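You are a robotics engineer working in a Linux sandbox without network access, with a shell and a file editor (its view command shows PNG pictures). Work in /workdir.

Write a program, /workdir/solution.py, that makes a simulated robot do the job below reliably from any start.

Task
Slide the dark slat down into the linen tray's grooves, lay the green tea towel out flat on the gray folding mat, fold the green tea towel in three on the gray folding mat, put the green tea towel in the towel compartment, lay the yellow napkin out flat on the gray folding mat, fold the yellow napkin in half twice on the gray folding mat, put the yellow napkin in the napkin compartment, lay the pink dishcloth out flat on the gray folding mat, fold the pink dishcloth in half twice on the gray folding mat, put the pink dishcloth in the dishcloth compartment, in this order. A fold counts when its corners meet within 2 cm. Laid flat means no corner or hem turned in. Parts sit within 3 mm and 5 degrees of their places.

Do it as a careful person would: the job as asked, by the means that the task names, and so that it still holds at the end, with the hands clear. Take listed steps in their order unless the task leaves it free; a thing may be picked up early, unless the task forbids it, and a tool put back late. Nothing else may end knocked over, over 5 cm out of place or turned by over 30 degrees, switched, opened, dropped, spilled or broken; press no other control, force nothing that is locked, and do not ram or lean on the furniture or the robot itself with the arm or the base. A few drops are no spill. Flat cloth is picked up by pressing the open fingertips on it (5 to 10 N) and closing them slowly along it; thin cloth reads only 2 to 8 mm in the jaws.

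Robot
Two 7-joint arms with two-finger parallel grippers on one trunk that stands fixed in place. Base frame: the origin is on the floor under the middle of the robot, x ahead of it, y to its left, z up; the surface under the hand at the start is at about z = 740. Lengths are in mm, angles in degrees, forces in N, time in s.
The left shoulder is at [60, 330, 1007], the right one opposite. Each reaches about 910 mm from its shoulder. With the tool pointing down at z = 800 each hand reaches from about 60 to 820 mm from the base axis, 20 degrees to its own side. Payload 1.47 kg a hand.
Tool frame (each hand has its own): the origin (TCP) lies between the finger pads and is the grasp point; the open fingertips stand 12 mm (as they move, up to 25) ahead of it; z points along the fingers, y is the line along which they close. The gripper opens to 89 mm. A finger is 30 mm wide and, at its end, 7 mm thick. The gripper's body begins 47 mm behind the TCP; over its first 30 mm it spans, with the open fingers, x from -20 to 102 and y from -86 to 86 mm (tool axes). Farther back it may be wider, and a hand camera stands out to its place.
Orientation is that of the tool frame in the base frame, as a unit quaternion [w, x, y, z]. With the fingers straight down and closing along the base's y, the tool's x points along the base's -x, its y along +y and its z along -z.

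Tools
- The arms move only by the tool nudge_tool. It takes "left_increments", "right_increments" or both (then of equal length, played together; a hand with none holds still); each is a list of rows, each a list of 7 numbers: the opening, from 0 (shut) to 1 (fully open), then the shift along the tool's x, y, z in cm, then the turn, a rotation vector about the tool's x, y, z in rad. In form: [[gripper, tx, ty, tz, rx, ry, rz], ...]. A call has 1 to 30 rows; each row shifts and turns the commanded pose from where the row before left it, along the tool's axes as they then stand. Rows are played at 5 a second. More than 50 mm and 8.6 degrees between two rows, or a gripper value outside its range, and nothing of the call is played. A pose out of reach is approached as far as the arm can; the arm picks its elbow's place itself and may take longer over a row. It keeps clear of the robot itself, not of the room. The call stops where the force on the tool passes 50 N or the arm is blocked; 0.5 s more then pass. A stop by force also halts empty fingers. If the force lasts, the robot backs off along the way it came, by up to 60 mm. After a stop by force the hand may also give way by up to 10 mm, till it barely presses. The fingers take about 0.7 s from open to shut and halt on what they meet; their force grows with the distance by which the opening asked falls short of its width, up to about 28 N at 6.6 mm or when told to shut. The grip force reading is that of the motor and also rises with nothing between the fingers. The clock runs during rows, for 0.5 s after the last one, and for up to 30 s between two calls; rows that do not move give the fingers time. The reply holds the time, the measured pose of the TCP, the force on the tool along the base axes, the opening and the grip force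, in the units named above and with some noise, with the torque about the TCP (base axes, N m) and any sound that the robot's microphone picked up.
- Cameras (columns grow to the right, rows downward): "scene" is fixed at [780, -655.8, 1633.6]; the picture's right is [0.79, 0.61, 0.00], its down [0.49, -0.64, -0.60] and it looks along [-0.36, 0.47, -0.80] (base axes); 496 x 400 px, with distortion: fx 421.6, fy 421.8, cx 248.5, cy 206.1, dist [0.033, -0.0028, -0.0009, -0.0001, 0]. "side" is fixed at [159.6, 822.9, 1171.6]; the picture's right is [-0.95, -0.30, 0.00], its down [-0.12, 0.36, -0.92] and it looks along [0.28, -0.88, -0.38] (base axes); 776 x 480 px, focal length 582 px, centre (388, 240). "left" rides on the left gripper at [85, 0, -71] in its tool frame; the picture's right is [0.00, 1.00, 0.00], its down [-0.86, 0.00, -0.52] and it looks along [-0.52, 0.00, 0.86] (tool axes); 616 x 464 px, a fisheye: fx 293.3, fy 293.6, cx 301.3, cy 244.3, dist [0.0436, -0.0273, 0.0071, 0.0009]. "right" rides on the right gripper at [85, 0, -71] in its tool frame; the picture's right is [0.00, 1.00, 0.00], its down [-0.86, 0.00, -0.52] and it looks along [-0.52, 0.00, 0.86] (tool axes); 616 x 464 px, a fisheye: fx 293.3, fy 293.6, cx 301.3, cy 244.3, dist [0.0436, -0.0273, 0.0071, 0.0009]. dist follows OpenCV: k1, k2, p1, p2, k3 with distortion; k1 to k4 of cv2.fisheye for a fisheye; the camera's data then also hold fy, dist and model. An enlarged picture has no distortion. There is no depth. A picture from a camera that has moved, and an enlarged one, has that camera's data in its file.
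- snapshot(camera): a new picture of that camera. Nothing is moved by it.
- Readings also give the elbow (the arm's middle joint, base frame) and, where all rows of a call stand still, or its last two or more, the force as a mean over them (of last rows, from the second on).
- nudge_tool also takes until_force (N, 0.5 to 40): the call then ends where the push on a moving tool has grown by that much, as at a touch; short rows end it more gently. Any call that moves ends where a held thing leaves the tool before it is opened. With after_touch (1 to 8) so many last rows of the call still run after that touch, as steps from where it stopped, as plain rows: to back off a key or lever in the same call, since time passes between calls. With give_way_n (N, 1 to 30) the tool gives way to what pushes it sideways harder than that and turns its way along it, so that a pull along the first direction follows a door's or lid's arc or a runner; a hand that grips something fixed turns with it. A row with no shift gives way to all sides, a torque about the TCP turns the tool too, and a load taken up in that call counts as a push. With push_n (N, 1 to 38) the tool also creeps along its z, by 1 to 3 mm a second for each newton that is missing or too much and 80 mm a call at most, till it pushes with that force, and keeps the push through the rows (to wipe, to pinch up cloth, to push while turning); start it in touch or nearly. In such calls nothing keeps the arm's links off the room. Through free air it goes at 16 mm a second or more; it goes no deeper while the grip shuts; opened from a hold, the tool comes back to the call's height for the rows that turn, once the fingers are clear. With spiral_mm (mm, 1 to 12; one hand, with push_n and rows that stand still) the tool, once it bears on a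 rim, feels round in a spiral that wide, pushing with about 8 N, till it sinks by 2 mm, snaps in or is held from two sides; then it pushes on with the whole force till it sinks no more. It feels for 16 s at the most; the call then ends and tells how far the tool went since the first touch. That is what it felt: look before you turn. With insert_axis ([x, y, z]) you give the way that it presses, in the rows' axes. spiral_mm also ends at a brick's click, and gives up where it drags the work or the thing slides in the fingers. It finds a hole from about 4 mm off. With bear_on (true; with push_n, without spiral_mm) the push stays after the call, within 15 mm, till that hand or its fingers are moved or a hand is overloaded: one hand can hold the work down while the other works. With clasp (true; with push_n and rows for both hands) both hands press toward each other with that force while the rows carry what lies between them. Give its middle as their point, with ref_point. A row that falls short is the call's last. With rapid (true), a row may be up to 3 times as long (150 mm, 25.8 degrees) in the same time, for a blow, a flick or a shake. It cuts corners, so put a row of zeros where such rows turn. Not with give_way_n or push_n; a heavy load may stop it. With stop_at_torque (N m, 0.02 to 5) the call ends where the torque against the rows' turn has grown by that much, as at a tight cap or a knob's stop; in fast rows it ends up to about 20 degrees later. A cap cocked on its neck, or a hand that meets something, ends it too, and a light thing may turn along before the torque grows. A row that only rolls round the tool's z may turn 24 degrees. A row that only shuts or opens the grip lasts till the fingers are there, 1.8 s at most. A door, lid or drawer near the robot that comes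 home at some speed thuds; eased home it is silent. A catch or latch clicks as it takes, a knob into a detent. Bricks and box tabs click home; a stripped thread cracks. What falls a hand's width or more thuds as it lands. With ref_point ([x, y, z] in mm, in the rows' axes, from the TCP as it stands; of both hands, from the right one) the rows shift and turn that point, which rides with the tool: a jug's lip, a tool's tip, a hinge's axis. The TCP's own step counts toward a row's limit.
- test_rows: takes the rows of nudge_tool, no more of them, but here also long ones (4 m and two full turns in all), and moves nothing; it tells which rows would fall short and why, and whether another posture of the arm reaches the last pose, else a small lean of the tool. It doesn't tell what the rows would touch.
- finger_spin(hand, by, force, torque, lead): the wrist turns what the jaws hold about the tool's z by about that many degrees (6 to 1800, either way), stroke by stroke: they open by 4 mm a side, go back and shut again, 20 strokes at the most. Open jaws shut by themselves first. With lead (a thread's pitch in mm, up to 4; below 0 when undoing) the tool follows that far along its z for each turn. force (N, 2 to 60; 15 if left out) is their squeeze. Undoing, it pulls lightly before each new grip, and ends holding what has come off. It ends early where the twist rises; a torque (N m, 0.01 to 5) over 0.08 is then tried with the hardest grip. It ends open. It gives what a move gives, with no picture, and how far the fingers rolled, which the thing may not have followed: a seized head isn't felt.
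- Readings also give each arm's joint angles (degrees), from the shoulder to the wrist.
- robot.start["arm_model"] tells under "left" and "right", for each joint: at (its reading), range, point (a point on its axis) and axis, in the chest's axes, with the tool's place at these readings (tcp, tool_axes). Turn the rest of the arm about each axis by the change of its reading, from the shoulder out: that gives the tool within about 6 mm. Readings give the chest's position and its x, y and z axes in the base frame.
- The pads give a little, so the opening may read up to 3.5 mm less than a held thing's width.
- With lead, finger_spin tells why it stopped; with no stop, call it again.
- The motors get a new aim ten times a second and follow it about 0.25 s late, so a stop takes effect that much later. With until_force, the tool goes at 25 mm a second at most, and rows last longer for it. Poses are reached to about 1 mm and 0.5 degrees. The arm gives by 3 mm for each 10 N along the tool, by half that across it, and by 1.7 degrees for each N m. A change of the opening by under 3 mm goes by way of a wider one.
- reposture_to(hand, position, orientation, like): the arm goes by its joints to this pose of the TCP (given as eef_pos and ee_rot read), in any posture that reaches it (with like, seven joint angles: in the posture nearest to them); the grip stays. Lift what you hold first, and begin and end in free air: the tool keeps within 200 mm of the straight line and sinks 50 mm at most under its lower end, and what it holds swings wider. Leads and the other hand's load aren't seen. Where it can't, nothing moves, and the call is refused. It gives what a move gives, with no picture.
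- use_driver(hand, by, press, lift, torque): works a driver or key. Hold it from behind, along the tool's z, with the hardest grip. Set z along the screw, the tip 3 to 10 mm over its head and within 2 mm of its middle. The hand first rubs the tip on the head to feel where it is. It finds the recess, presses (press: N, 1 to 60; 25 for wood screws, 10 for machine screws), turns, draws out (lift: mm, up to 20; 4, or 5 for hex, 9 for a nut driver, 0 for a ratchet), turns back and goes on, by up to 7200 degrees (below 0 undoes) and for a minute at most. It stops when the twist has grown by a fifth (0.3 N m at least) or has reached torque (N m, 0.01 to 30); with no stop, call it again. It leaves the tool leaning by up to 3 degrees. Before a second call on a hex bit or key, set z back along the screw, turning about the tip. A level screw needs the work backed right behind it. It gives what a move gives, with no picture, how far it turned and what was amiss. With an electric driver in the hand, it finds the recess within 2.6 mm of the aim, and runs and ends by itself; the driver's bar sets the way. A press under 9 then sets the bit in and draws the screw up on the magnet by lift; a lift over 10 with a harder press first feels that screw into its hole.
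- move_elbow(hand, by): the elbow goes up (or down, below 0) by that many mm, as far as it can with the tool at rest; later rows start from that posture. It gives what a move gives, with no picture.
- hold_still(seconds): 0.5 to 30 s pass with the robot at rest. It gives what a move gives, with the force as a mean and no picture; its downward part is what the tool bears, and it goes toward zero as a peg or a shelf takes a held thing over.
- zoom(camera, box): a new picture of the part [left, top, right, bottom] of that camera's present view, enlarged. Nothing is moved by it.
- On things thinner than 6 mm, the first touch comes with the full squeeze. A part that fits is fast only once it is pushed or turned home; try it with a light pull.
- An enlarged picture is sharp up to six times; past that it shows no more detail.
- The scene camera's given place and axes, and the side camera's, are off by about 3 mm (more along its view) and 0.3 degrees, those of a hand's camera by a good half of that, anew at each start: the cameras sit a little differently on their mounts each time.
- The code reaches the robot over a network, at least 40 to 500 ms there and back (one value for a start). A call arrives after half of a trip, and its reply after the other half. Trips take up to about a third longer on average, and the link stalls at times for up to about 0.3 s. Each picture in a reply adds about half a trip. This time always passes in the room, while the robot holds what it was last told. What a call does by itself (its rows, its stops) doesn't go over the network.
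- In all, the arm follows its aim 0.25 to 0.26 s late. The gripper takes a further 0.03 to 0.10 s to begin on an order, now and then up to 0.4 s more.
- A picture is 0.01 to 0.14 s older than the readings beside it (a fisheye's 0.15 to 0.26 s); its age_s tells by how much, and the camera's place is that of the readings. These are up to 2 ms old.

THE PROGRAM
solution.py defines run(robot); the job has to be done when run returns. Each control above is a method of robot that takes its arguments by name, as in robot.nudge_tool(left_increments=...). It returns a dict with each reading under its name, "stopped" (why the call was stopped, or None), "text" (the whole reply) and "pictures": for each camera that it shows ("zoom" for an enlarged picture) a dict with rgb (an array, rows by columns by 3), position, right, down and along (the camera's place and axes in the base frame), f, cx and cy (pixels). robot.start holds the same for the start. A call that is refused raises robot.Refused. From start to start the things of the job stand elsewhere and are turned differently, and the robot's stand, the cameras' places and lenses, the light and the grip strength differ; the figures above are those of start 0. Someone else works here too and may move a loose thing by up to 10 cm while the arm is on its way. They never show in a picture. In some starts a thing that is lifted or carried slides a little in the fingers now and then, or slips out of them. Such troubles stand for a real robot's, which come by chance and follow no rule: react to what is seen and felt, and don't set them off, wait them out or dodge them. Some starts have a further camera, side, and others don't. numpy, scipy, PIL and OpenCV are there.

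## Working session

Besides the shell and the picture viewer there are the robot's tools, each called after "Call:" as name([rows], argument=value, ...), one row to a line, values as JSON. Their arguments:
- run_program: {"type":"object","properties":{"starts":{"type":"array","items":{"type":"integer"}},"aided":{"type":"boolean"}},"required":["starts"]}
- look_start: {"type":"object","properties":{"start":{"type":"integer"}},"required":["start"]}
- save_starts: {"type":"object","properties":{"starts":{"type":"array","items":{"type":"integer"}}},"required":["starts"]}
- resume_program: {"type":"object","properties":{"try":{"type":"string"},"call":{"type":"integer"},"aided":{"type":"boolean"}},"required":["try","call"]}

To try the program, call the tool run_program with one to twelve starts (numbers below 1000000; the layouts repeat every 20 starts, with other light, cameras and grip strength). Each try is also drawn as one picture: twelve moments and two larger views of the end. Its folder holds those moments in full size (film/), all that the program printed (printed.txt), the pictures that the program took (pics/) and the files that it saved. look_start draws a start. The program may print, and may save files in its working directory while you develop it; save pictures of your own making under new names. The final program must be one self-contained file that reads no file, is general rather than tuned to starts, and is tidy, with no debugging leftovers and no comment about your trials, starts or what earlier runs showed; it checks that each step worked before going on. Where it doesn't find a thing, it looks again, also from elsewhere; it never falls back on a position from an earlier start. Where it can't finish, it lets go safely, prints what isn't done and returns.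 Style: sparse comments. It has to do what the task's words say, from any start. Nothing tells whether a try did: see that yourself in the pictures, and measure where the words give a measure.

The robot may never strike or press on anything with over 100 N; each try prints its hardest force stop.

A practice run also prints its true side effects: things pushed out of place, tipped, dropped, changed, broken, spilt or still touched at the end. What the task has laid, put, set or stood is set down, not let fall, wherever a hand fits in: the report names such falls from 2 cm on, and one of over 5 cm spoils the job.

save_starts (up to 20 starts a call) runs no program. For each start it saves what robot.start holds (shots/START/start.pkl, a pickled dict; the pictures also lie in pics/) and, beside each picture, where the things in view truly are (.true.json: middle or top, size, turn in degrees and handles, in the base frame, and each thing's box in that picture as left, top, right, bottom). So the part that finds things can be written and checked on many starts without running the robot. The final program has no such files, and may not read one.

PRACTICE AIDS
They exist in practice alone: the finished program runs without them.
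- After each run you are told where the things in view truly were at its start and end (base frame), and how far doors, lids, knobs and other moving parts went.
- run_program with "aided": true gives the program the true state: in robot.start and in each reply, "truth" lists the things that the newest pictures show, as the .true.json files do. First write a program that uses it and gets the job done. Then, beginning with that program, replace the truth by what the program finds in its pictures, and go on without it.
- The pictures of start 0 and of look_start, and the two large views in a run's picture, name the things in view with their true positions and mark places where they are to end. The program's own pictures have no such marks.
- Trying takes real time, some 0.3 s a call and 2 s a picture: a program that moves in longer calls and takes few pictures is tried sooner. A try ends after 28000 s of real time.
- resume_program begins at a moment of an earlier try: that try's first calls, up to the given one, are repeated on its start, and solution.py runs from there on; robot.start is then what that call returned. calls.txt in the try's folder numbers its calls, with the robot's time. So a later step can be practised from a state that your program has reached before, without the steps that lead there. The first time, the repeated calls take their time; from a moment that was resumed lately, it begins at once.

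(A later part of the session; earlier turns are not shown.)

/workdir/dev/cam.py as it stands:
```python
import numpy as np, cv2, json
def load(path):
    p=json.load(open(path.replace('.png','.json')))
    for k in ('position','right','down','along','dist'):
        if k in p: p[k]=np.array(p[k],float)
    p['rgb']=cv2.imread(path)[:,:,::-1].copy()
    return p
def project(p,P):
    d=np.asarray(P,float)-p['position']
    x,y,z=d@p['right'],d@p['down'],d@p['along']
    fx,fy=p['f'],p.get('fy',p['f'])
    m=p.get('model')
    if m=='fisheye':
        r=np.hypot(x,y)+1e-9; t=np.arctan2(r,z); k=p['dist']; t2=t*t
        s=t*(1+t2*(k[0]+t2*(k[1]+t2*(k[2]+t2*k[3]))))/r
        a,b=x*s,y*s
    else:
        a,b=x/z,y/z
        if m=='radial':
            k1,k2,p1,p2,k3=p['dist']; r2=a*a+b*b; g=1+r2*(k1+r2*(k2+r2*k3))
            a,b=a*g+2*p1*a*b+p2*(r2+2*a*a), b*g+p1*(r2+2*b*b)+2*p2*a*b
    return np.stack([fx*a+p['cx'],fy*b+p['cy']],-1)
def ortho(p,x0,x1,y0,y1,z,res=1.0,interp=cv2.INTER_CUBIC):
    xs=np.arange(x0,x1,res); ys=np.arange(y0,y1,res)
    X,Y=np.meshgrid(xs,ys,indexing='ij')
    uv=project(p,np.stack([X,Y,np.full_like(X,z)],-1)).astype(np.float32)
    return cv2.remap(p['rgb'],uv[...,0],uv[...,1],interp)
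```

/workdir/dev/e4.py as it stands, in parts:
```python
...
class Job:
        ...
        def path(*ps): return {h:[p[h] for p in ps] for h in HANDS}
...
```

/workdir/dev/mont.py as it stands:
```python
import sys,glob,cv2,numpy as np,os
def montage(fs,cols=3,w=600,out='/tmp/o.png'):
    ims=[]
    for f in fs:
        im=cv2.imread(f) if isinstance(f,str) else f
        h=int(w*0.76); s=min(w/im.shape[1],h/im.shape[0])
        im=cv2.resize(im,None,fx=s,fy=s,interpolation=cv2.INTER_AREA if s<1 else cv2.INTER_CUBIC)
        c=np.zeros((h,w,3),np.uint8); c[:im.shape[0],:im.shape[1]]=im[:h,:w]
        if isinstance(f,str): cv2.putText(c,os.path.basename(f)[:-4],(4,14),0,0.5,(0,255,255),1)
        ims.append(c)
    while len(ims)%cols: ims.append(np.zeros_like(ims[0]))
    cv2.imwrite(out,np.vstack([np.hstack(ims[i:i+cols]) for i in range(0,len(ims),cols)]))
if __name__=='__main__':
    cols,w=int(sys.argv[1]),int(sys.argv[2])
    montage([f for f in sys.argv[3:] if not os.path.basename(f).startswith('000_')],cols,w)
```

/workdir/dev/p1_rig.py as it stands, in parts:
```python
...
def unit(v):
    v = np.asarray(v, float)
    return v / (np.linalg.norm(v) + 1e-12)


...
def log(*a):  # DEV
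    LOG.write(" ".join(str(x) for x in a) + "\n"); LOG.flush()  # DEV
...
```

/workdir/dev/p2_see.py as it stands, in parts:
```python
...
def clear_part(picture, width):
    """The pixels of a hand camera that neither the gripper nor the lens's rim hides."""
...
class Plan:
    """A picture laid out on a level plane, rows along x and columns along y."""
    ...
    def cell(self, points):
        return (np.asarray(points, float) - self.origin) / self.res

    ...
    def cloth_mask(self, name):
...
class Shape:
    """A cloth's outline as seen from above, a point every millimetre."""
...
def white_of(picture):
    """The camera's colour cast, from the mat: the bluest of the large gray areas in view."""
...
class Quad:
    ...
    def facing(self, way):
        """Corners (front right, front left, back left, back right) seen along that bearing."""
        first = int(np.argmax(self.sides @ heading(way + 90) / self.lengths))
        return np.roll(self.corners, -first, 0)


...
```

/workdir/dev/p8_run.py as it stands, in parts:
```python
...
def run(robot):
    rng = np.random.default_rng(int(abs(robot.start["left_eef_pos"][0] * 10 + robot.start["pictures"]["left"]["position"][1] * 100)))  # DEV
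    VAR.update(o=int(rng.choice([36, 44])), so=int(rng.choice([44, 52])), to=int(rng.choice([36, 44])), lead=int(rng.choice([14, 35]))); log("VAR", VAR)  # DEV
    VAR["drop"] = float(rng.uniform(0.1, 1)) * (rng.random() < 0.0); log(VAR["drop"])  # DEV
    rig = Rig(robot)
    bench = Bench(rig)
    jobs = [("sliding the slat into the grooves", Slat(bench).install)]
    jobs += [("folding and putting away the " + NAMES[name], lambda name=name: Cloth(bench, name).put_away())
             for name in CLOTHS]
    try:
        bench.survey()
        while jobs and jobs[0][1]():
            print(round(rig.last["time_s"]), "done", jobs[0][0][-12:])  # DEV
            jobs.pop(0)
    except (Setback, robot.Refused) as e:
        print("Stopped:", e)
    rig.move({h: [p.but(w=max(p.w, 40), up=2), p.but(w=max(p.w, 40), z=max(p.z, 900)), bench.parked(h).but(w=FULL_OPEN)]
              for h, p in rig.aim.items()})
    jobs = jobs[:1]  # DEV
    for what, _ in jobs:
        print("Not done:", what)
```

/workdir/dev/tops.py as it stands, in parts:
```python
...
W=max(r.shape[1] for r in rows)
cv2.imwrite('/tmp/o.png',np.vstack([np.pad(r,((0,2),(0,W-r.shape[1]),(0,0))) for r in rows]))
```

```bash
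cd /workdir; for s in 30 34 35 38; do echo == $s; grep -E "^(LOOK|SAVE|STRETCH|SETBACK|STATE)" runs/016_start$s/log.txt | grep -v STATE | cut -c1-140; done
```

```text
== 30
LOOK green area 21510.0 True [131. 177. 126. 217.] misfit 32.3 [ 374. -417.] yaw -21
SAVE 0 drag
LOOK green area 42551.0 True [463. 165. 383. 149.] misfit 101.1 [421. -39.] yaw 22
SAVE 1 drag
LOOK green area 32140.0 True [348. 107. 288. 152.] misfit 81.6 [ 410. -119.] yaw 8
SAVE 2 drag
LOOK green area 49195.0 True [137. 480. 166. 357.] misfit 45.7 [390. -75.] yaw -37
SAVE 3 drag
LOOK green area 47684.0 True [126. 396. 155. 387.] misfit 31.4 [414. -99.] yaw -10
SAVE 4 drag
LOOK green area 48545.0 True [197. 452. 172. 400.] misfit 101.1 [379. -72.] yaw -16
SAVE 5 0.7 180 False
STRETCH 436 True 3.5 2.5
LOOK green area 68175.0 True [522. 279. 216. 215.] misfit 37.7 [330. -54.] yaw -1
SAVE 6 drag
LOOK green area 62024.0 True [382. 305. 278. 157.] misfit 22.0 [362. -17.] yaw 8
SAVE 7 drag
LOOK green area 52929.0 True [140. 359. 189. 437.] misfit 62.3 [406. -98.] yaw -11
SAVE 8 drag
LOOK green area 48734.0 True [195. 254. 502. 169.] misfit 54.5 [388. -62.] yaw 16
SAVE 9 drag
LOOK green area 37327.0 True [233. 472.  79. 272.] misfit 45.4 [377. -48.] yaw 25
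SAVE 10 0.9 180 False
STRETCH 374 True 2.4 4.2
LOOK green area 83844.0 True [371. 207. 410. 228.] misfit 24.1 [346. -23.] yaw 3
SAVE 11 1.2 0 False
STRETCH 370 True 2.8 2.9
LOOK green area 100244.0 True [418. 234. 419. 240.] misfit 5.7 [397. -54.] yaw 2
SAVE 12 pull 32
LOOK green area 101222.0 True [415. 247. 411. 240.] misfit 8.9 [374. -61.] yaw 1
SAVE 13 2.0 180 True
STRETCH 372 True 2.3 1.7
LOOK green area 101078.0 True [231. 421. 253. 414.] misfit 10.9 [367. -33.] yaw -2
SAVE 14 pull 55
LOOK green area 112480.0 True [415. 271. 421. 266.] misfit 13.3 [403. -49.] yaw -0
SAVE 15 2.3 0 True
STRETCH 379 True 2.8 1.7
LOOK green area 106528.0 True [419. 248. 420. 258.] misfit 8.0 [392. -51.] yaw 3
SAVE 16 1.5 0 False
STRETCH 367 True 2.6 3.0
LOOK green area 95556.0 True [416. 241. 413. 217.] misfit 9.5 [401. -42.] yaw -1
SAVE 17 pull 44
LOOK green area 103198.0 True [415. 252. 412. 245.] misfit 10.5 [373. -47.] yaw 0
SAVE 18 1.3 180 False
SETBACK stopped in row 1 (left hand): the force on the tool passed its limit at 50 N (the readings are from after the stop); the commanded p
LOOK green area 100912.0 True [414. 251. 412. 237.] misfit 16.0 [364. -47.] yaw -0
SAVE 19 1.4 0 True
STRETCH 396 True 2.5 2.7
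LOOK green area 97910.0 True [418. 242. 420. 221.] misfit 8.7 [394. -52.] yaw -1
SAVE 20 pull 35
LOOK green area 102491.0 True [418. 252. 414. 237.] misfit 9.0 [371. -56.] yaw -1
SAVE 21 2.8 180 True
SETBACK stopped in row 2 (left hand): the force on the tool passed its limit at 50 N (the readings are from after the stop); the commanded p
LOOK green area 104176.0 True [419. 252. 417. 243.] misfit 8.0 [364. -55.] yaw -1
SAVE 22 1.9 180 True
STRETCH 377 True 2.6 2.0
LOOK green area 102279.0 True [417. 242. 421. 244.] misfit 9.9 [375. -37.] yaw -0
SAVE 23 pull 53
LOOK green area 110589.0 True [418. 265. 418. 262.] misfit 11.1 [410. -50.] yaw 0
SAVE 24 drag
LOOK green area 59818.0 True [173. 408. 193. 392.] misfit 58.8 [402. -73.] yaw -41
SAVE 25 0.8 180 False
STRETCH 405 True 3.7 3.4
LOOK green area 58304.0 True [456. 228. 385.  64.] misfit 19.5 [312. -16.] yaw 2
SAVE 26 1.3 0 False
STRETCH 456 True 3.2 2.8
LOOK green area 64668.0 True [210. 486. 221. 249.] misfit 38.0 [438. -47.] yaw -38
== 34
LOOK green area 21494.0 True [131. 178. 125. 215.] misfit 30.4 [ 377. -415.] yaw -21
SAVE 0 drag
LOOK green area 41924.0 True [425. 128. 390. 202.] misfit 133.1 [404. -32.] yaw 34
SAVE 1 drag
LOOK green area 47777.0 True [437. 224. 424. 102.] misfit 149.0 [408. -71.] yaw -5
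SAVE 2 drag
LOOK green area 50349.0 True [399. 206. 480. 125.] misfit 128.4 [398. -80.] yaw 7
SAVE 3 0.7 0 False
STRETCH 445 True 2.4 3.7
LOOK green area 67775.0 True [360. 248. 481. 139.] misfit 71.5 [445. -14.] yaw -10
SAVE 4 1.4 0 False
STRETCH 444 True 3.3 2.6
LOOK green area 65223.0 True [230. 475. 136. 370.] misfit 65.9 [450. -24.] yaw -30
SAVE 5 0.7 180 False
STRETCH 381 True 2.4 2.9
LOOK green area 103589.0 True [247. 417. 242. 419.] misfit 13.4 [377. -37.] yaw -0
SAVE 6 pull 58
LOOK green area 112008.0 True [267. 417. 268. 417.] misfit 9.5 [418. -50.] yaw -1
SAVE 7 2.1 0 True
SETBACK stopped in row 3 (left hand): the force on the tool passed its limit at 50 N (the readings are from after the stop); the commanded p
LOOK green area 111924.0 True [267. 417. 268. 417.] misfit 8.8 [418. -50.] yaw -1
SAVE 8 1.7 0 True
SETBACK stopped in row 3 (left hand): the force on the tool passed its limit at 50 N (the readings are from after the stop); the commanded p
LOOK green area 112010.0 True [267. 417. 268. 417.] misfit 9.5 [418. -50.] yaw -1
SAVE 9 1.5 180 False
STRETCH 370 True 2.7 2.0
LOOK green area 102460.0 True [419. 243. 417. 243.] misfit 11.8 [380. -32.] yaw 1
SAVE 10 pull 55
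LOOK green area 113058.0 True [268. 420. 269. 419.] misfit 8.8 [417. -44.] yaw -0
SAVE 11 2.4 0 True
SETBACK stopped in row 3 (right hand): the force on the tool passed its limit at 50 N (the readings are from after the stop); the commanded 
LOOK green area 113208.0 True [268. 420. 270. 419.] misfit 9.0 [417. -44.] yaw -0
SAVE 12 1.5 180 False
STRETCH 374 True 2.8 2.4
LOOK green area 102999.0 True [243. 418. 244. 420.] misfit 11.7 [378. -38.] yaw 0
SAVE 13 pull 59
LOOK green area 113013.0 True [420. 268. 418. 269.] misfit 10.2 [416. -54.] yaw 1
SAVE 14 1.4 180 False
STRETCH 372 True 2.7 2.4
LOOK green area 102572.0 True [421. 243. 417. 243.] misfit 12.4 [381. -34.] yaw 0
SAVE 15 pull 55
LOOK green area 112230.0 True [421. 268. 416. 266.] misfit 9.6 [418. -45.] yaw -0
SAVE 16 1.6 0 True
STRETCH 376 True 2.8 1.8
LOOK green area 103530.0 True [422. 230. 418. 257.] misfit 14.1 [392. -55.] yaw 2
SAVE 17 pull 22
LOOK green area 105199.0 True [252. 410. 251. 422.] misfit 8.1 [379. -61.] yaw 3
SAVE 18 1.7 0 False
STRETCH 378 True 2.7 3.6
LOOK green area 95921.0 True [417. 226. 418. 229.] misfit 7.2 [400. -46.] yaw 0
SAVE 19 pull 46
LOOK green area 103525.0 True [417. 252. 414. 241.] misfit 8.5 [372. -55.] yaw -0
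SAVE 20 1.4 180 False
STRETCH 372 True 2.9 2.3
LOOK green area 101491.0 True [238. 421. 243. 417.] misfit 9.4 [374. -33.] yaw -1
SAVE 21 pull 60
LOOK green area 111824.0 True [269. 417. 263. 420.] misfit 8.6 [412. -49.] yaw -0
SAVE 22 2.4 0 True
STRETCH 378 True 2.2 2.2
LOOK green area 108589.0 True [420. 257. 419. 257.] misfit 10.5 [397. -46.] yaw 2
SAVE 23 pull 22
LOOK green area 110515.0 True [416. 266. 417. 263.] misfit 14.7 [385. -50.] yaw 1
SAVE 24 1.4 180 False
STRETCH 374 True 2.6 3.0
LOOK green area 102680.0 True [242. 421. 243. 418.] misfit 9.0 [377. -34.] yaw -0
SAVE 25 pull 61
LOOK green area 111904.0 True [420. 266. 419. 265.] misfit 10.0 [419. -50.] yaw 0
SAVE 26 1.5 180 False
STRETCH 376 True 2.4 2.8
LOOK green area 103674.0 True [418. 243. 422. 245.] misfit 12.6 [378. -35.] yaw 1
SAVE 27 pull 58
LOOK green area 111488.0 True [419. 266. 419. 263.] misfit 10.9 [418. -49.] yaw 0
SAVE 28 1.0 180 False
STRETCH 373 True 2.7 2.7
LOOK green area 102510.0 True [419. 242. 420. 242.] misfit 7.7 [376. -37.] yaw 0
== 35
LOOK green area 21194.0 True [130. 177. 123. 212.] misfit 29.0 [ 372. -418.] yaw -21
SAVE 0 drag
LOOK green area 44779.0 True [272. 404.  86. 250.] misfit 59.2 [398.  -0.] yaw -41
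SAVE 1 drag
LOOK green area 50845.0 True [373. 154. 429. 217.] misfit 84.2 [393. -97.] yaw 19
SAVE 2 2.0 0 True
STRETCH 406 True 2.4 5.2
LOOK green area 53973.0 True [158. 486. 558.  13.] misfit 86.0 [ 439. -167.] yaw 13
SAVE 3 drag
SETBACK the cloth slipped out
LOOK green area 56724.0 True [210. 122. 477. 353.] misfit 45.2 [ 443. -115.] yaw 17
SAVE 4 0.6 0 False
STRETCH 396 True 3.3 4.0
LOOK green area 77581.0 True [413. 118. 431. 256.] misfit 15.9 [452. -92.] yaw 19
SAVE 5 2.8 179 True
STRETCH 379 True 2.5 2.2
LOOK green area 105106.0 True [420. 250. 407. 253.] misfit 5.6 [378. -31.] yaw 1
SAVE 6 pull 43
LOOK green area 111101.0 True [268. 404. 268. 420.] misfit 8.3 [406. -37.] yaw 2
SAVE 7 2.2 0 True
STRETCH 385 True 2.4 2.4
LOOK green area 104257.0 True [238. 414. 256. 420.] misfit 10.8 [392. -45.] yaw 1
SAVE 8 pull 30
LOOK green area 106784.0 True [240. 414. 271. 419.] misfit 9.7 [371. -48.] yaw 2
SAVE 9 1.7 0 False
STRETCH 375 True 2.4 2.8
LOOK green area 104719.0 True [238. 416. 257. 420.] misfit 10.7 [392. -46.] yaw 1
SAVE 10 pull 29
LOOK green area 106789.0 True [243. 415. 268. 418.] misfit 9.3 [372. -53.] yaw 1
SAVE 11 1.7 0 False
STRETCH 368 True 2.5 2.7
LOOK green area 104451.0 True [419. 239. 418. 255.] misfit 10.4 [393. -51.] yaw 0
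SAVE 12 pull 32
LOOK green area 106857.0 True [418. 242. 416. 268.] misfit 9.6 [374. -55.] yaw 0
SAVE 13 1.7 0 False
STRETCH 368 True 2.5 4.0
LOOK green area 101780.0 True [419. 230. 418. 251.] misfit 14.7 [406. -57.] yaw 4
SAVE 14 pull 35
LOOK green area 103068.0 True [418. 224. 416. 268.] misfit 17.4 [379. -70.] yaw 1
SAVE 15 1.9 179 True
STRETCH 381 True 2.0 2.2
LOOK green area 104650.0 True [417. 250. 417. 250.] misfit 14.8 [371. -34.] yaw 1
SAVE 16 pull 48
LOOK green area 110429.0 True [416. 266. 414. 265.] misfit 13.2 [407. -42.] yaw -0
SAVE 17 1.6 0 False
STRETCH 358 True 2.6 2.9
LOOK green area 103761.0 True [419. 240. 415. 251.] misfit 15.9 [394. -53.] yaw 0
SAVE 18 pull 32
LOOK green area 106921.0 True [418. 246. 415. 264.] misfit 6.6 [375. -60.] yaw 0
SAVE 19 1.7 0 False
STRETCH 376 True 2.8 2.7
LOOK green area 102132.0 True [242. 418. 241. 420.] misfit 6.1 [392. -45.] yaw 1
SAVE 20 pull 33
LOOK green area 101272.0 True [417. 238. 416. 242.] misfit 8.4 [365. -52.] yaw 0
SAVE 21 0.6 179 False
STRETCH 360 True 2.7 3.1
LOOK green area 100828.0 True [239. 420. 242. 409.] misfit 16.1 [371. -33.] yaw -2
SAVE 22 pull 56
LOOK green area 111679.0 True [266. 418. 267. 418.] misfit 11.7 [409. -48.] yaw -1
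SAVE 23 1.7 0 False
STRETCH 368 True 2.7 2.8
LOOK green area 102311.0 True [243. 420. 241. 419.] misfit 5.3 [390. -50.] yaw -0
SAVE 24 pull 31
LOOK green area 101263.0 True [418. 239. 416. 241.] misfit 9.2 [366. -56.] yaw -0
SAVE 25 1.0 179 True
STRETCH 377 True 1.7 3.3
LOOK green area 103760.0 True [409. 242. 421. 254.] misfit 13.3 [372. -31.] yaw 2
SAVE 26 pull 51
LOOK green area 110979.0 True [414. 263. 419. 267.] misfit 10.0 [407. -41.] yaw 1
SAVE 27 1.7 0 False
STRETCH 364 True 2.7 2.7
LOOK green area 101269.0 True [242. 416. 240. 417.] misfit 7.9 [389. -53.] yaw 0
SAVE 28 pull 30
LOOK green area 100670.0 True [417. 234. 415. 243.] misfit 9.7 [367. -56.] yaw 1
== 38
LOOK green area 21117.0 True [130. 176. 123. 211.] misfit 30.2 [ 376. -415.] yaw -21
SAVE 0 drag
LOOK green area 42114.0 True [275. 223. 419. 103.] misfit 42.7 [437. -31.] yaw 6
SAVE 1 0.5 90 False
STRETCH 493 False 0.8 2.6
LOOK green area 27867.0 True [270. 168. 251.  98.] misfit 27.6 [ 403. -251.] yaw -7
LOOK green area 27825.0 True [118. 258. 164. 251.] misfit 43.6 [ 400. -246.] yaw -26
SAVE 2 drag
LOOK green area 50849.0 True [276. 185. 312. 183.] misfit 33.0 [401. -10.] yaw 23
SAVE 3 0.6 180 False
STRETCH 351 True 3.7 3.1
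LOOK green area 49800.0 True [414. 905. 544. 238.] misfit 537.9 [446. 116.] yaw 0
SAVE 4 drag
LOOK green area 41720.0 True [387. 175. 473. 237.] misfit 116.7 [381. -44.] yaw 0
SAVE 5 drag
LOOK green area 49595.0 True [394. 163. 475. 144.] misfit 92.2 [394. -71.] yaw 8
SAVE 6 drag
LOOK green area 49329.0 True [133. 443. 118. 435.] misfit 32.6 [418. -68.] yaw -30
SAVE 7 1.0 0 False
STRETCH 443 True 2.6 3.2
LOOK green area 62531.0 True [205. 466. 143. 368.] misfit 63.9 [445. -23.] yaw -33
SAVE 8 1.0 0 False
STRETCH 382 True 3.5 3.7
LOOK green area 63100.0 True [202. 475. 122. 382.] misfit 51.4 [467. -38.] yaw -28
SAVE 9 0.6 180 False
STRETCH 369 True 2.6 2.7
LOOK green area 98599.0 True [412. 238. 409. 239.] misfit 5.5 [378. -37.] yaw -0
SAVE 10 pull 54
LOOK green area 107736.0 True [261. 410. 264. 409.] misfit 5.6 [416. -48.] yaw -4
SAVE 11 crease
LOOK green area 39991.0 True [277. 147. 269. 145.] misfit 7.3 [417.  83.] yaw -2
SAVE 12 edge 44
LOOK green area 43900.0 True [142. 321. 243. 179.] misfit 46.5 [ 664. -305.] yaw 9
SAVE 13 drag
SETBACK stopped in row 10 (right hand): the held thing left the tool; the commanded pose is now the measured one
LOOK green area 13455.0 False [ 96. 232.  87. 149.] misfit 16.6 [ 564. -372.] yaw 35
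LOOK green area 23482.0 True [131. 181. 137. 247.] misfit 54.0 [ 560. -388.] yaw 45
SAVE 14 drag
LOOK green area 63819.0 True [212. 371. 162. 393.] misfit 63.1 [412. -34.] yaw -7
SAVE 15 1.5 180 False
STRETCH 444 True 2.6 2.8
LOOK green area 57562.0 True [382.  61. 286. 500.] misfit 78.6 [344.  -9.] yaw -27
SAVE 16 0.9 0 False
STRETCH 386 True 2.1 3.0
LOOK green area 49793.0 True [219. 405.  13. 432.] misfit 17.4 [451. -46.] yaw -4
SAVE 17 1.5 0 False
STRETCH 381 True 4.4 2.5
LOOK green area 46690.0 True [191. 414.  36. 436.] misfit 13.7 [461. -43.] yaw -3
SAVE 18 0.5 0 False
STRETCH 381 True 3.8 3.7
LOOK green area 44538.0 True [157. 434. 117. 369.] misfit 37.5 [457. -43.] yaw -1
SAVE 19 0.9 0 True
STRETCH 388 True 4.2 3.4
LOOK green area 43274.0 True [124. 436. 172. 334.] misfit 48.4 [448. -60.] yaw -1
SAVE 20 drag
LOOK green area 51332.0 True [174. 363. 123. 406.] misfit 35.6 [372. -34.] yaw 2
SAVE 21 1.6 180 False
STRETCH 380 True 2.8 3.5
LOOK green area 57318.0 True [135. 407. 140. 421.] misfit 7.9 [330. -36.] yaw -0
SAVE 22 2.0 180 True
STRETCH 391 True 2.8 2.1
LOOK green area 55308.0 True [419. 144. 415. 119.] misfit 8.7 [325. -30.] yaw 0
SAVE 23 2.1 180 True
STRETCH 392 True 3.2 2.7
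LOOK green area 65603.0 True [420. 173. 413. 141.] misfit 8.3 [339. -31.] yaw 0
SAVE 24 3.5 0 True
STRETCH 379 True 2.8 2.3
LOOK green area 104917.0 True [408. 252. 420. 251.] misfit 5.1 [390. -44.] yaw 1
```

```bash
cd /workdir; python3 - <<'E'
import cv2,numpy as np
fs=[('34',7),('34',11),('34',14),('34',22),('30',15),('30',24),('35',7),('35',17),('35',23)]
ims=[]
for s,k in fs:
    im=cv2.imread(f'runs/016_start{s}/top{k:02d}.jpg')[30:400,100:590]
    im=(255*(im/255)**.75).astype(np.uint8)
    im=cv2.resize(im,None,fx=1.3,fy=1.3,interpolation=cv2.INTER_CUBIC)
    cv2.putText(im,f'{s} {k}',(5,im.shape[0]-8),0,0.7,(0,0,255),2); ims.append(im)
cv2.imwrite('/tmp/o.png',np.vstack([np.hstack(ims[i:i+3]) for i in (0,3,6)]))
E
```

```text
(no output)
```

View /tmp/o.png

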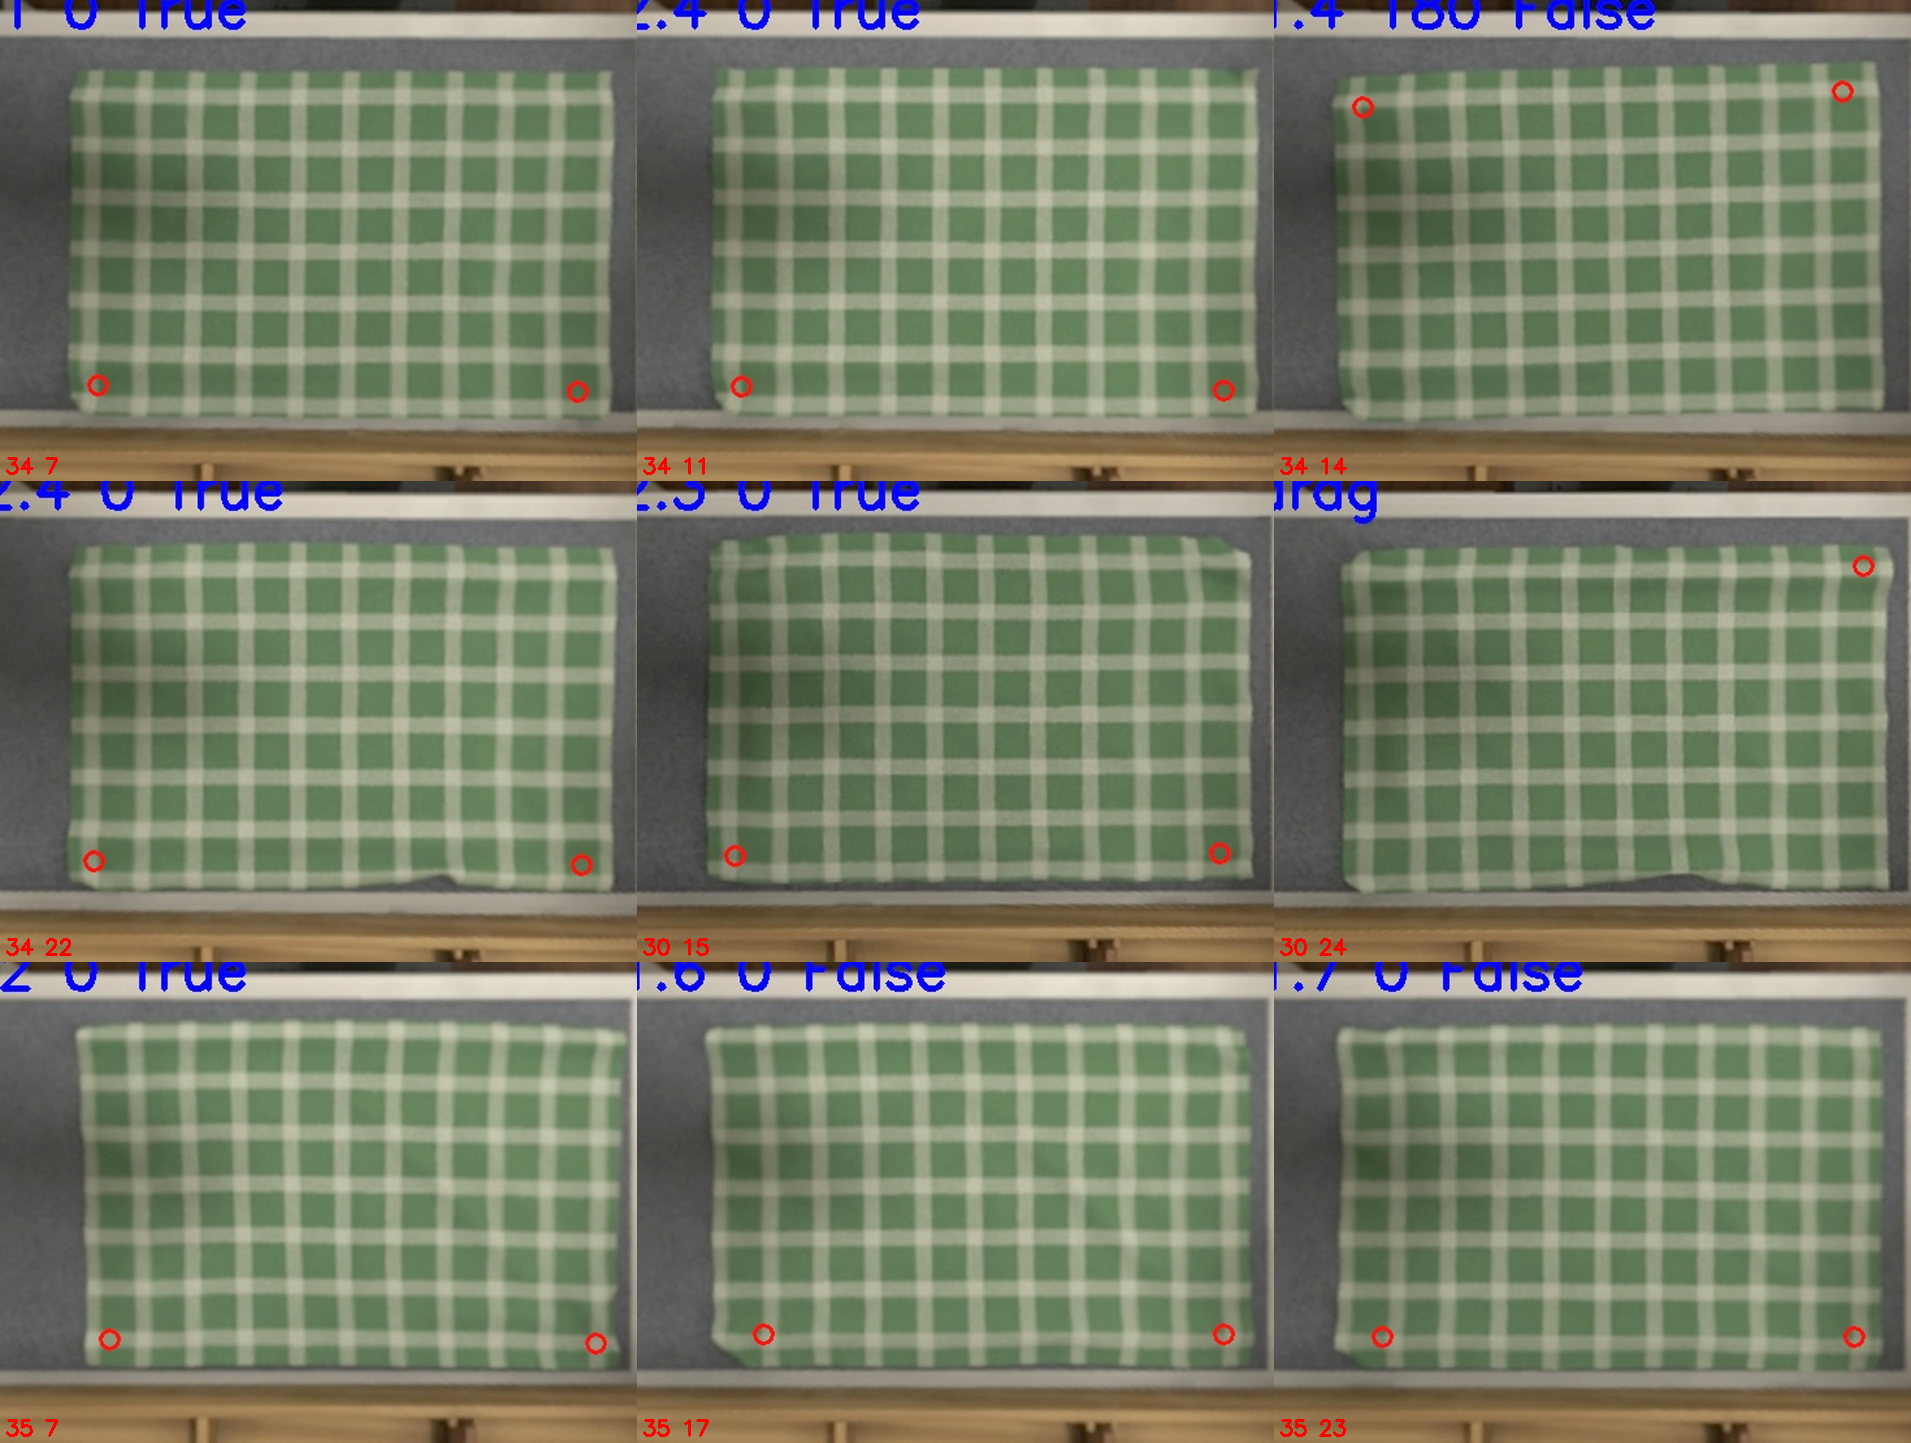

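```bash
cd /workdir; cat > dev/corners.py <<'E'
exec(open('/workdir/dev/lib.py').read())
run,s,name=sys.argv[1:4]; least=float(sys.argv[4]) if len(sys.argv)>4 else 90000
fs=sorted(glob.glob(f'runs/{run}_start{s}/pics/*_right.png')); cols=[]
white=white_of(load(fs[1]))
for f in fs:
    pic=load(f); view=(pic,clear_part(pic,89),white)
    if pic['position'][2]<1080: continue
    plan=Plan(view,(431,-70),(460,680),745); m=plan.cloth_mask(name)
    if m.sum()<least: continue
    sh=Shape(plan,m); col=[]
    for c in sh.quad.facing(0):
        p=Plan(view,c+unit(sh.quad.centre-c)*18,(60,60),745,0.5); im=np.clip(p.rgb*130/np.median(p.rgb[...,1])*0.9,0,255).astype(np.uint8)[:,:,::-1].copy()
        cv2.circle(im,tuple(int(v) for v in p.cell(c)[::-1]),1,(0,0,255),-1); col.append(np.pad(im,((0,2),(0,2),(0,0))))
    col=np.vstack(col); cv2.putText(col,'%s %d'%(os.path.basename(f)[:3],sh.quad.lengths.min()),(2,12),0,0.45,(0,0,255),1); cols.append(col)
n=15
while len(cols)%n: cols.append(cols[0]*0)
cv2.imwrite('/tmp/o.png',np.vstack([np.pad(np.hstack(cols[i:i+n]),((0,10),(0,0),(0,0))) for i in range(0,len(cols),n)]))
E
python3 dev/corners.py 016 34 green; for s in 30 34 35 36 37 38 39 40 41 42; do stat -c '%y %n' runs/016_start$s/top00.jpg runs/016_start$s/log.txt runs/016_start$s/film.png| cut -c12-19,36-; done | paste - - -
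```

```text
20:37:58 runs/016_start30/top00.jpg	21:25:59 runs/016_start30/log.txt	00:00:00 runs/016_start30/film.png
20:40:14 runs/016_start34/top00.jpg	21:20:22 runs/016_start34/log.txt	00:00:00 runs/016_start34/film.png
20:38:08 runs/016_start35/top00.jpg	21:21:18 runs/016_start35/log.txt	00:00:00 runs/016_start35/film.png
20:40:02 runs/016_start36/top00.jpg	21:24:32 runs/016_start36/log.txt	00:00:00 runs/016_start36/film.png
20:39:20 runs/016_start37/top00.jpg	21:27:52 runs/016_start37/log.txt	00:00:00 runs/016_start37/film.png
20:38:01 runs/016_start38/top00.jpg	21:28:40 runs/016_start38/log.txt	00:00:00 runs/016_start38/film.png
20:39:03 runs/016_start39/top00.jpg	21:27:19 runs/016_start39/log.txt	00:00:00 runs/016_start39/film.png
20:38:02 runs/016_start40/top00.jpg	21:28:45 runs/016_start40/log.txt	00:00:00 runs/016_start40/film.png
20:40:03 runs/016_start41/top00.jpg	21:26:25 runs/016_start41/log.txt	00:00:00 runs/016_start41/film.png
20:40:48 runs/016_start42/top00.jpg	21:24:47 runs/016_start42/log.txt	00:00:00 runs/016_start42/film.png
```

View /tmp/o.png

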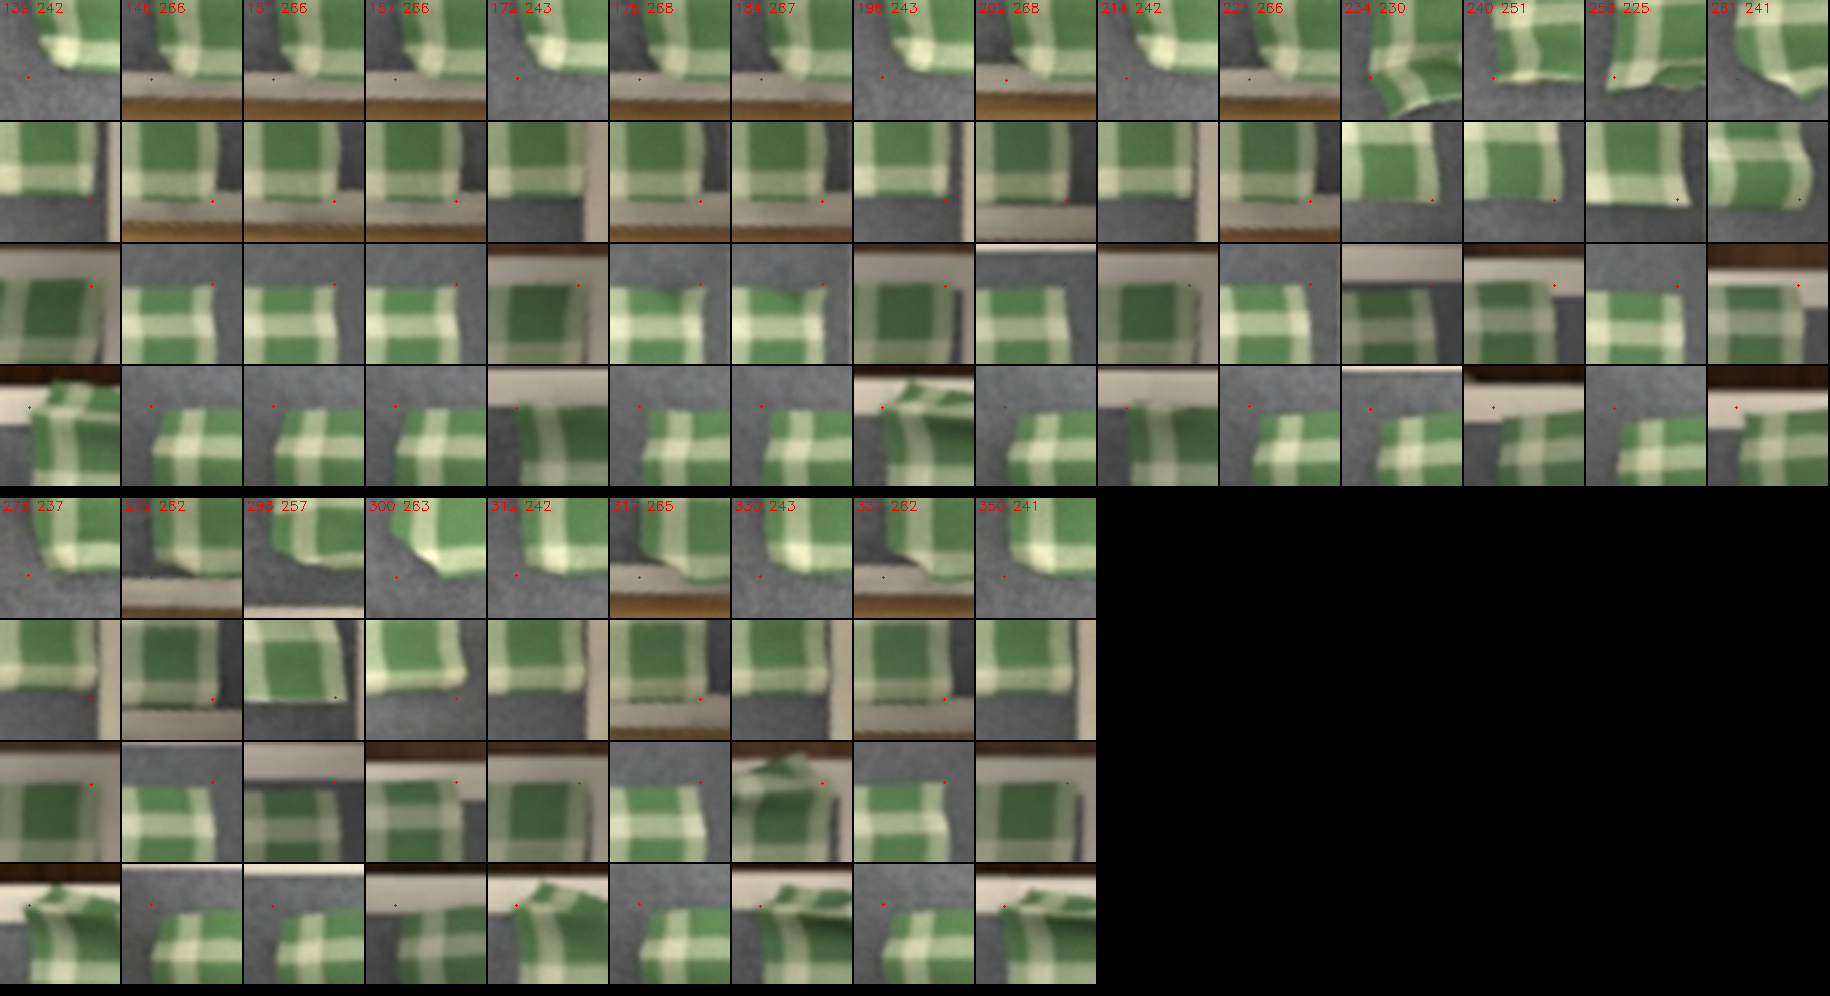

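```bash
cd /workdir; python3 - <<'E'
import glob,os,re,collections
runs=collections.defaultdict(list)
for d in sorted(glob.glob('runs/*')):
    l=d+'/log.txt'; c=d+'/calls.txt'
    fs=[f for f in glob.glob(d+'/*') if os.path.isfile(f) and os.path.getmtime(f)>1e9 and not f.endswith('film.png')]
    t=[os.path.getmtime(f) for f in fs]
    last=open(c).read().strip().split('\n')[-1] if os.path.exists(c) else ''
    runs[d[5:8]].append((min(t) if t else 0,max(t) if t else 0,last[:60],len(fs)))
for k,v in runs.items():
    print(k,len(v),[ (round(b-a),n) for a,b,c,n in v][:6],v[0][2])
E
cat runs/016_start34/calls.txt | tail -5; nproc; uptime; cat runs/016_start34/printed.txt | tail
```

```text
002 1 [(55, 2)] 14 20.7 s hold_still
003 1 [(186, 2)] 16 31.3 s snapshot
004 3 [(44, 2), (127, 2), (170, 2)] 13 22.7 s snapshot
005 12 [(733, 8), (722, 8), (780, 8), (441, 8), (577, 8), (728, 8)] 45 93.4 s snapshot
006 12 [(962, 10), (416, 8), (353, 7), (263, 5), (923, 12), (842, 9)] 72 152.0 s nudge_tool
007 1 [(508, 4)] 95 153.8 s nudge_tool
008 1 [(440, 5)] 66 114.5 s snapshot
009 1 [(187, 7)] 98 161.6 s zoom
010 12 [(11, 3), (10, 3), (11, 3), (10, 3), (10, 3), (14, 3)] 3 3.4 s hold_still
011 12 [(777, 10), (708, 9), (819, 11), (611, 8), (654, 10), (781, 12)] 65 137.4 s snapshot
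012 12 [(963, 12), (127, 4), (116, 4), (941, 12), (827, 12), (869, 11)] 120 210.5 s zoom
013 10 [(261, 3), (119, 3), (333, 3), (333, 3), (689, 3), (103, 3)] 84 136.7 s nudge_tool
014 8 [(654, 3), (393, 3), (348, 3), (558, 3), (44, 3), (699, 3)] 188 312.4 s nudge_tool
016 10 [(2987, 30), (2537, 32), (2716, 32), (2854, 31), (3029, 29), (3158, 29)] 323 666.0 s nudge_tool
299 638.2 s nudge_tool
300 640.8 s nudge_tool
301 643.0 s nudge_tool
302 643.3 s snapshot
303 647.4 s nudge_tool
2
 21:32:31 up  5:36,  0 users,  load average: 0.10, 0.11, 0.09
52 done  the grooves
253 green stopped in row 3 (left hand): the force on the tool passed its limit a
262 green stopped in row 3 (left hand): the force on the tool passed its limit a
312 green stopped in row 3 (right hand): the force on the tool passed its limit 
Not done: folding and putting away the green tea towel
```

```bash
cd /workdir; grep -h -B4 "passed its limit" runs/016_start3[04]/log.txt | grep -v ^SETBACK | cut -c1-420
```

```text
  487.6 n3 l [273, 122, 741, 92, 0, 0, 38] err [3.4, 1.3, 3.0, 0.0] F [-0.8, 1.3, 5.8] w 38.4 q [45, -6, -2, 164, -1, 22, -43] | r [276, -236, 747, -80, -1, -17, 38] err [-0.4, 2.4, 1.5, -0.2] F [0.9, -1.8, 6.8] w 39.0 q [85, -17, -55, 164, -42, 45, -32] 
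PRESS [('left', np.float64(5.8)), ('right', np.float64(6.8))]
  489.4 n6 l [273, 123, 741, 92, 0, 0, 0] err [2.2, -0.2, 4.1, -0.2] F [-0.2, -0.3, 3.0] w 2.6 q [45, -6, -2, 164, 0, 22, -44] | r [277, -238, 748, -80, -1, -17, 0] err [-2.7, 3.3, 1.0, -0.2] F [-0.6, 2.4, 3.8] w 2.4 q [84, -18, -55, 165, -42, 45, -33] 
PINCH [('left', 2.6), ('right', 2.4)]
  490.2 n9 l [392, 120, 959, 90, 0, 0, 0] err [-117.2, 3.5, -213.8, 1.8] F [-1.2, -0.2, 1.1] w 2.6 q [45, -6, -2, 164, -1, 23, -44] | r [394, -234, 959, -90, 0, 0, 0] err [-120.0, -0.7, -210.0, 10.0] F [-0.6, 0.9, 1.0] w 2.4 q [84, -18, -55, 165, -42, 45, -33] STOP stopped in row 1 (left hand): the force on the tool passed its limit at 50 N (the readings are from after the stop); the commanded pose is now the measure
--
  539.6 n3 l [272, 128, 742, 90, 0, 0, 32] err [2.2, -0.8, 3.2, 0.3] F [-0.6, 1.4, 5.2] w 31.8 q [48, -7, -5, 165, -2, 22, -45] | r [270, -244, 748, -82, -3, -18, 32] err [1.0, 0.3, 2.0, -0.1] F [1.7, -2.4, 7.9] w 32.4 q [55, -12, -24, 166, -29, 41, -42] 
PRESS [('left', np.float64(5.2)), ('right', np.float64(7.9))]
  541.4 n6 l [272, 130, 741, 90, 0, 0, 0] err [3.2, -2.7, 4.1, 0.0] F [0.2, -2.3, 3.7] w 2.6 q [48, -7, -6, 165, -1, 22, -46] | r [270, -246, 748, -82, -3, -18, 0] err [0.3, -0.2, 0.6, 0.1] F [0.8, 1.4, 2.5] w 0.2 q [55, -12, -24, 166, -29, 42, -42] 
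PINCH [('left', 2.6), ('right', 0.2)]
  542.8 n2 r [270, -244, 760, -82, -3, -18, 42] err [-0.3, -0.8, -1.2, 0.1] F [1.0, 0.3, 0.5] w 42.0 q [55, -15, -24, 165, -28, 45, -42] STOP stopped in row 2 (left hand): the force on the tool passed its limit at 50 N (the readings are from after the stop); the commanded pose is now the measured one // right joints allow a turn about the tool's z of: [230.0, -160.0] / stops so far: 2, the hardest at 50 N / stopped i
--
TRAY [-0.3 -0.4] -0.5 0.99
STATE green None 248
SAVE 7 2.1 0 True
  251.3 n5 l [533, 134, 834, 87, 0, 0, 32] err [-1.6, 0.3, 2.0, 0.2] F [0.3, -0.2, -1.1] w 31.8 q [14, 15, 8, 116, -3, 49, -68] | r [528, -234, 834, -97, 0, 0, 32] err [-4.7, -2.8, 1.0, -0.2] F [-0.1, -0.1, 0.7] w 32.1 q [44, 10, -34, 125, 8, 46, -77] 
  252.7 n7 l [533, 134, 744, 87, 0, 0, 32] err [-0.9, 1.5, 30.6, 0.0] F [-1.8, 0.2, -0.6] w 31.6 q [15, 22, 8, 118, -5, 40, -67] | r [528, -234, 744, -97, 0, 0, 32] err [-2.6, -1.1, 26.5, -0.1] F [0.0, -1.0, 0.0] w 32.1 q [43, 20, -31, 126, 17, 38, -83] STOP stopped in row 3 (left hand): the force on the tool passed its limit at 50 N (the readings are from after the stop); the commanded pose is now the measured one /
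--
TRAY [ 0.6 -0.4] -0.7 0.99
STATE green None 257
SAVE 8 1.7 0 True
  260.6 n5 l [533, 136, 834, 88, 0, 0, 32] err [2.7, 2.0, 2.1, 0.0] F [-0.1, 0.7, 0.9] w 32.4 q [13, 16, 9, 116, -3, 48, -68] | r [529, -235, 834, -97, 0, 0, 32] err [0.0, -0.8, -0.5, -0.0] F [1.7, -0.6, 0.0] w 32.6 q [41, 11, -31, 124, 8, 46, -77] 
  262.0 n7 l [533, 136, 744, 88, 0, 0, 32] err [1.1, 1.1, 30.9, 0.0] F [-0.4, 0.1, 0.7] w 32.4 q [14, 22, 8, 119, -4, 40, -67] | r [529, -235, 744, -97, 0, 0, 32] err [-2.6, -0.3, 25.7, 0.0] F [-0.2, -0.2, -0.8] w 32.6 q [41, 20, -29, 126, 16, 38, -82] STOP stopped in row 3 (left hand): the force on the tool passed its limit at 50 N (the readings are from after the stop); the commanded pose is now the measured one //
--
TRAY [ 0.2 -0.2] -0.6 0.99
STATE green None 307
SAVE 11 2.4 0 True
  310.5 n5 l [532, 142, 834, 88, 0, 0, 32] err [-2.4, 2.8, -2.0, -0.0] F [0.5, -1.1, -0.7] w 31.9 q [14, 15, 8, 118, -3, 48, -68] | r [529, -229, 834, -97, 0, 0, 32] err [2.6, 2.5, -0.4, 0.3] F [-0.7, -0.3, -0.9] w 32.4 q [50, 13, -38, 123, 11, 47, -79] 
  311.9 n7 l [532, 142, 744, 88, 0, 0, 32] err [-3.8, 2.4, 23.8, -0.0] F [0.5, 0.8, -1.9] w 31.9 q [14, 22, 8, 120, -5, 39, -67] | r [529, -229, 744, -97, 0, 0, 32] err [1.5, 2.6, 30.3, 0.3] F [-2.9, -1.0, 1.4] w 32.1 q [46, 21, -34, 125, 18, 39, -84] STOP stopped in row 3 (right hand): the force on the tool passed its limit at 50 N (the readings are from after the stop); the commanded pose is now the measured one //
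```

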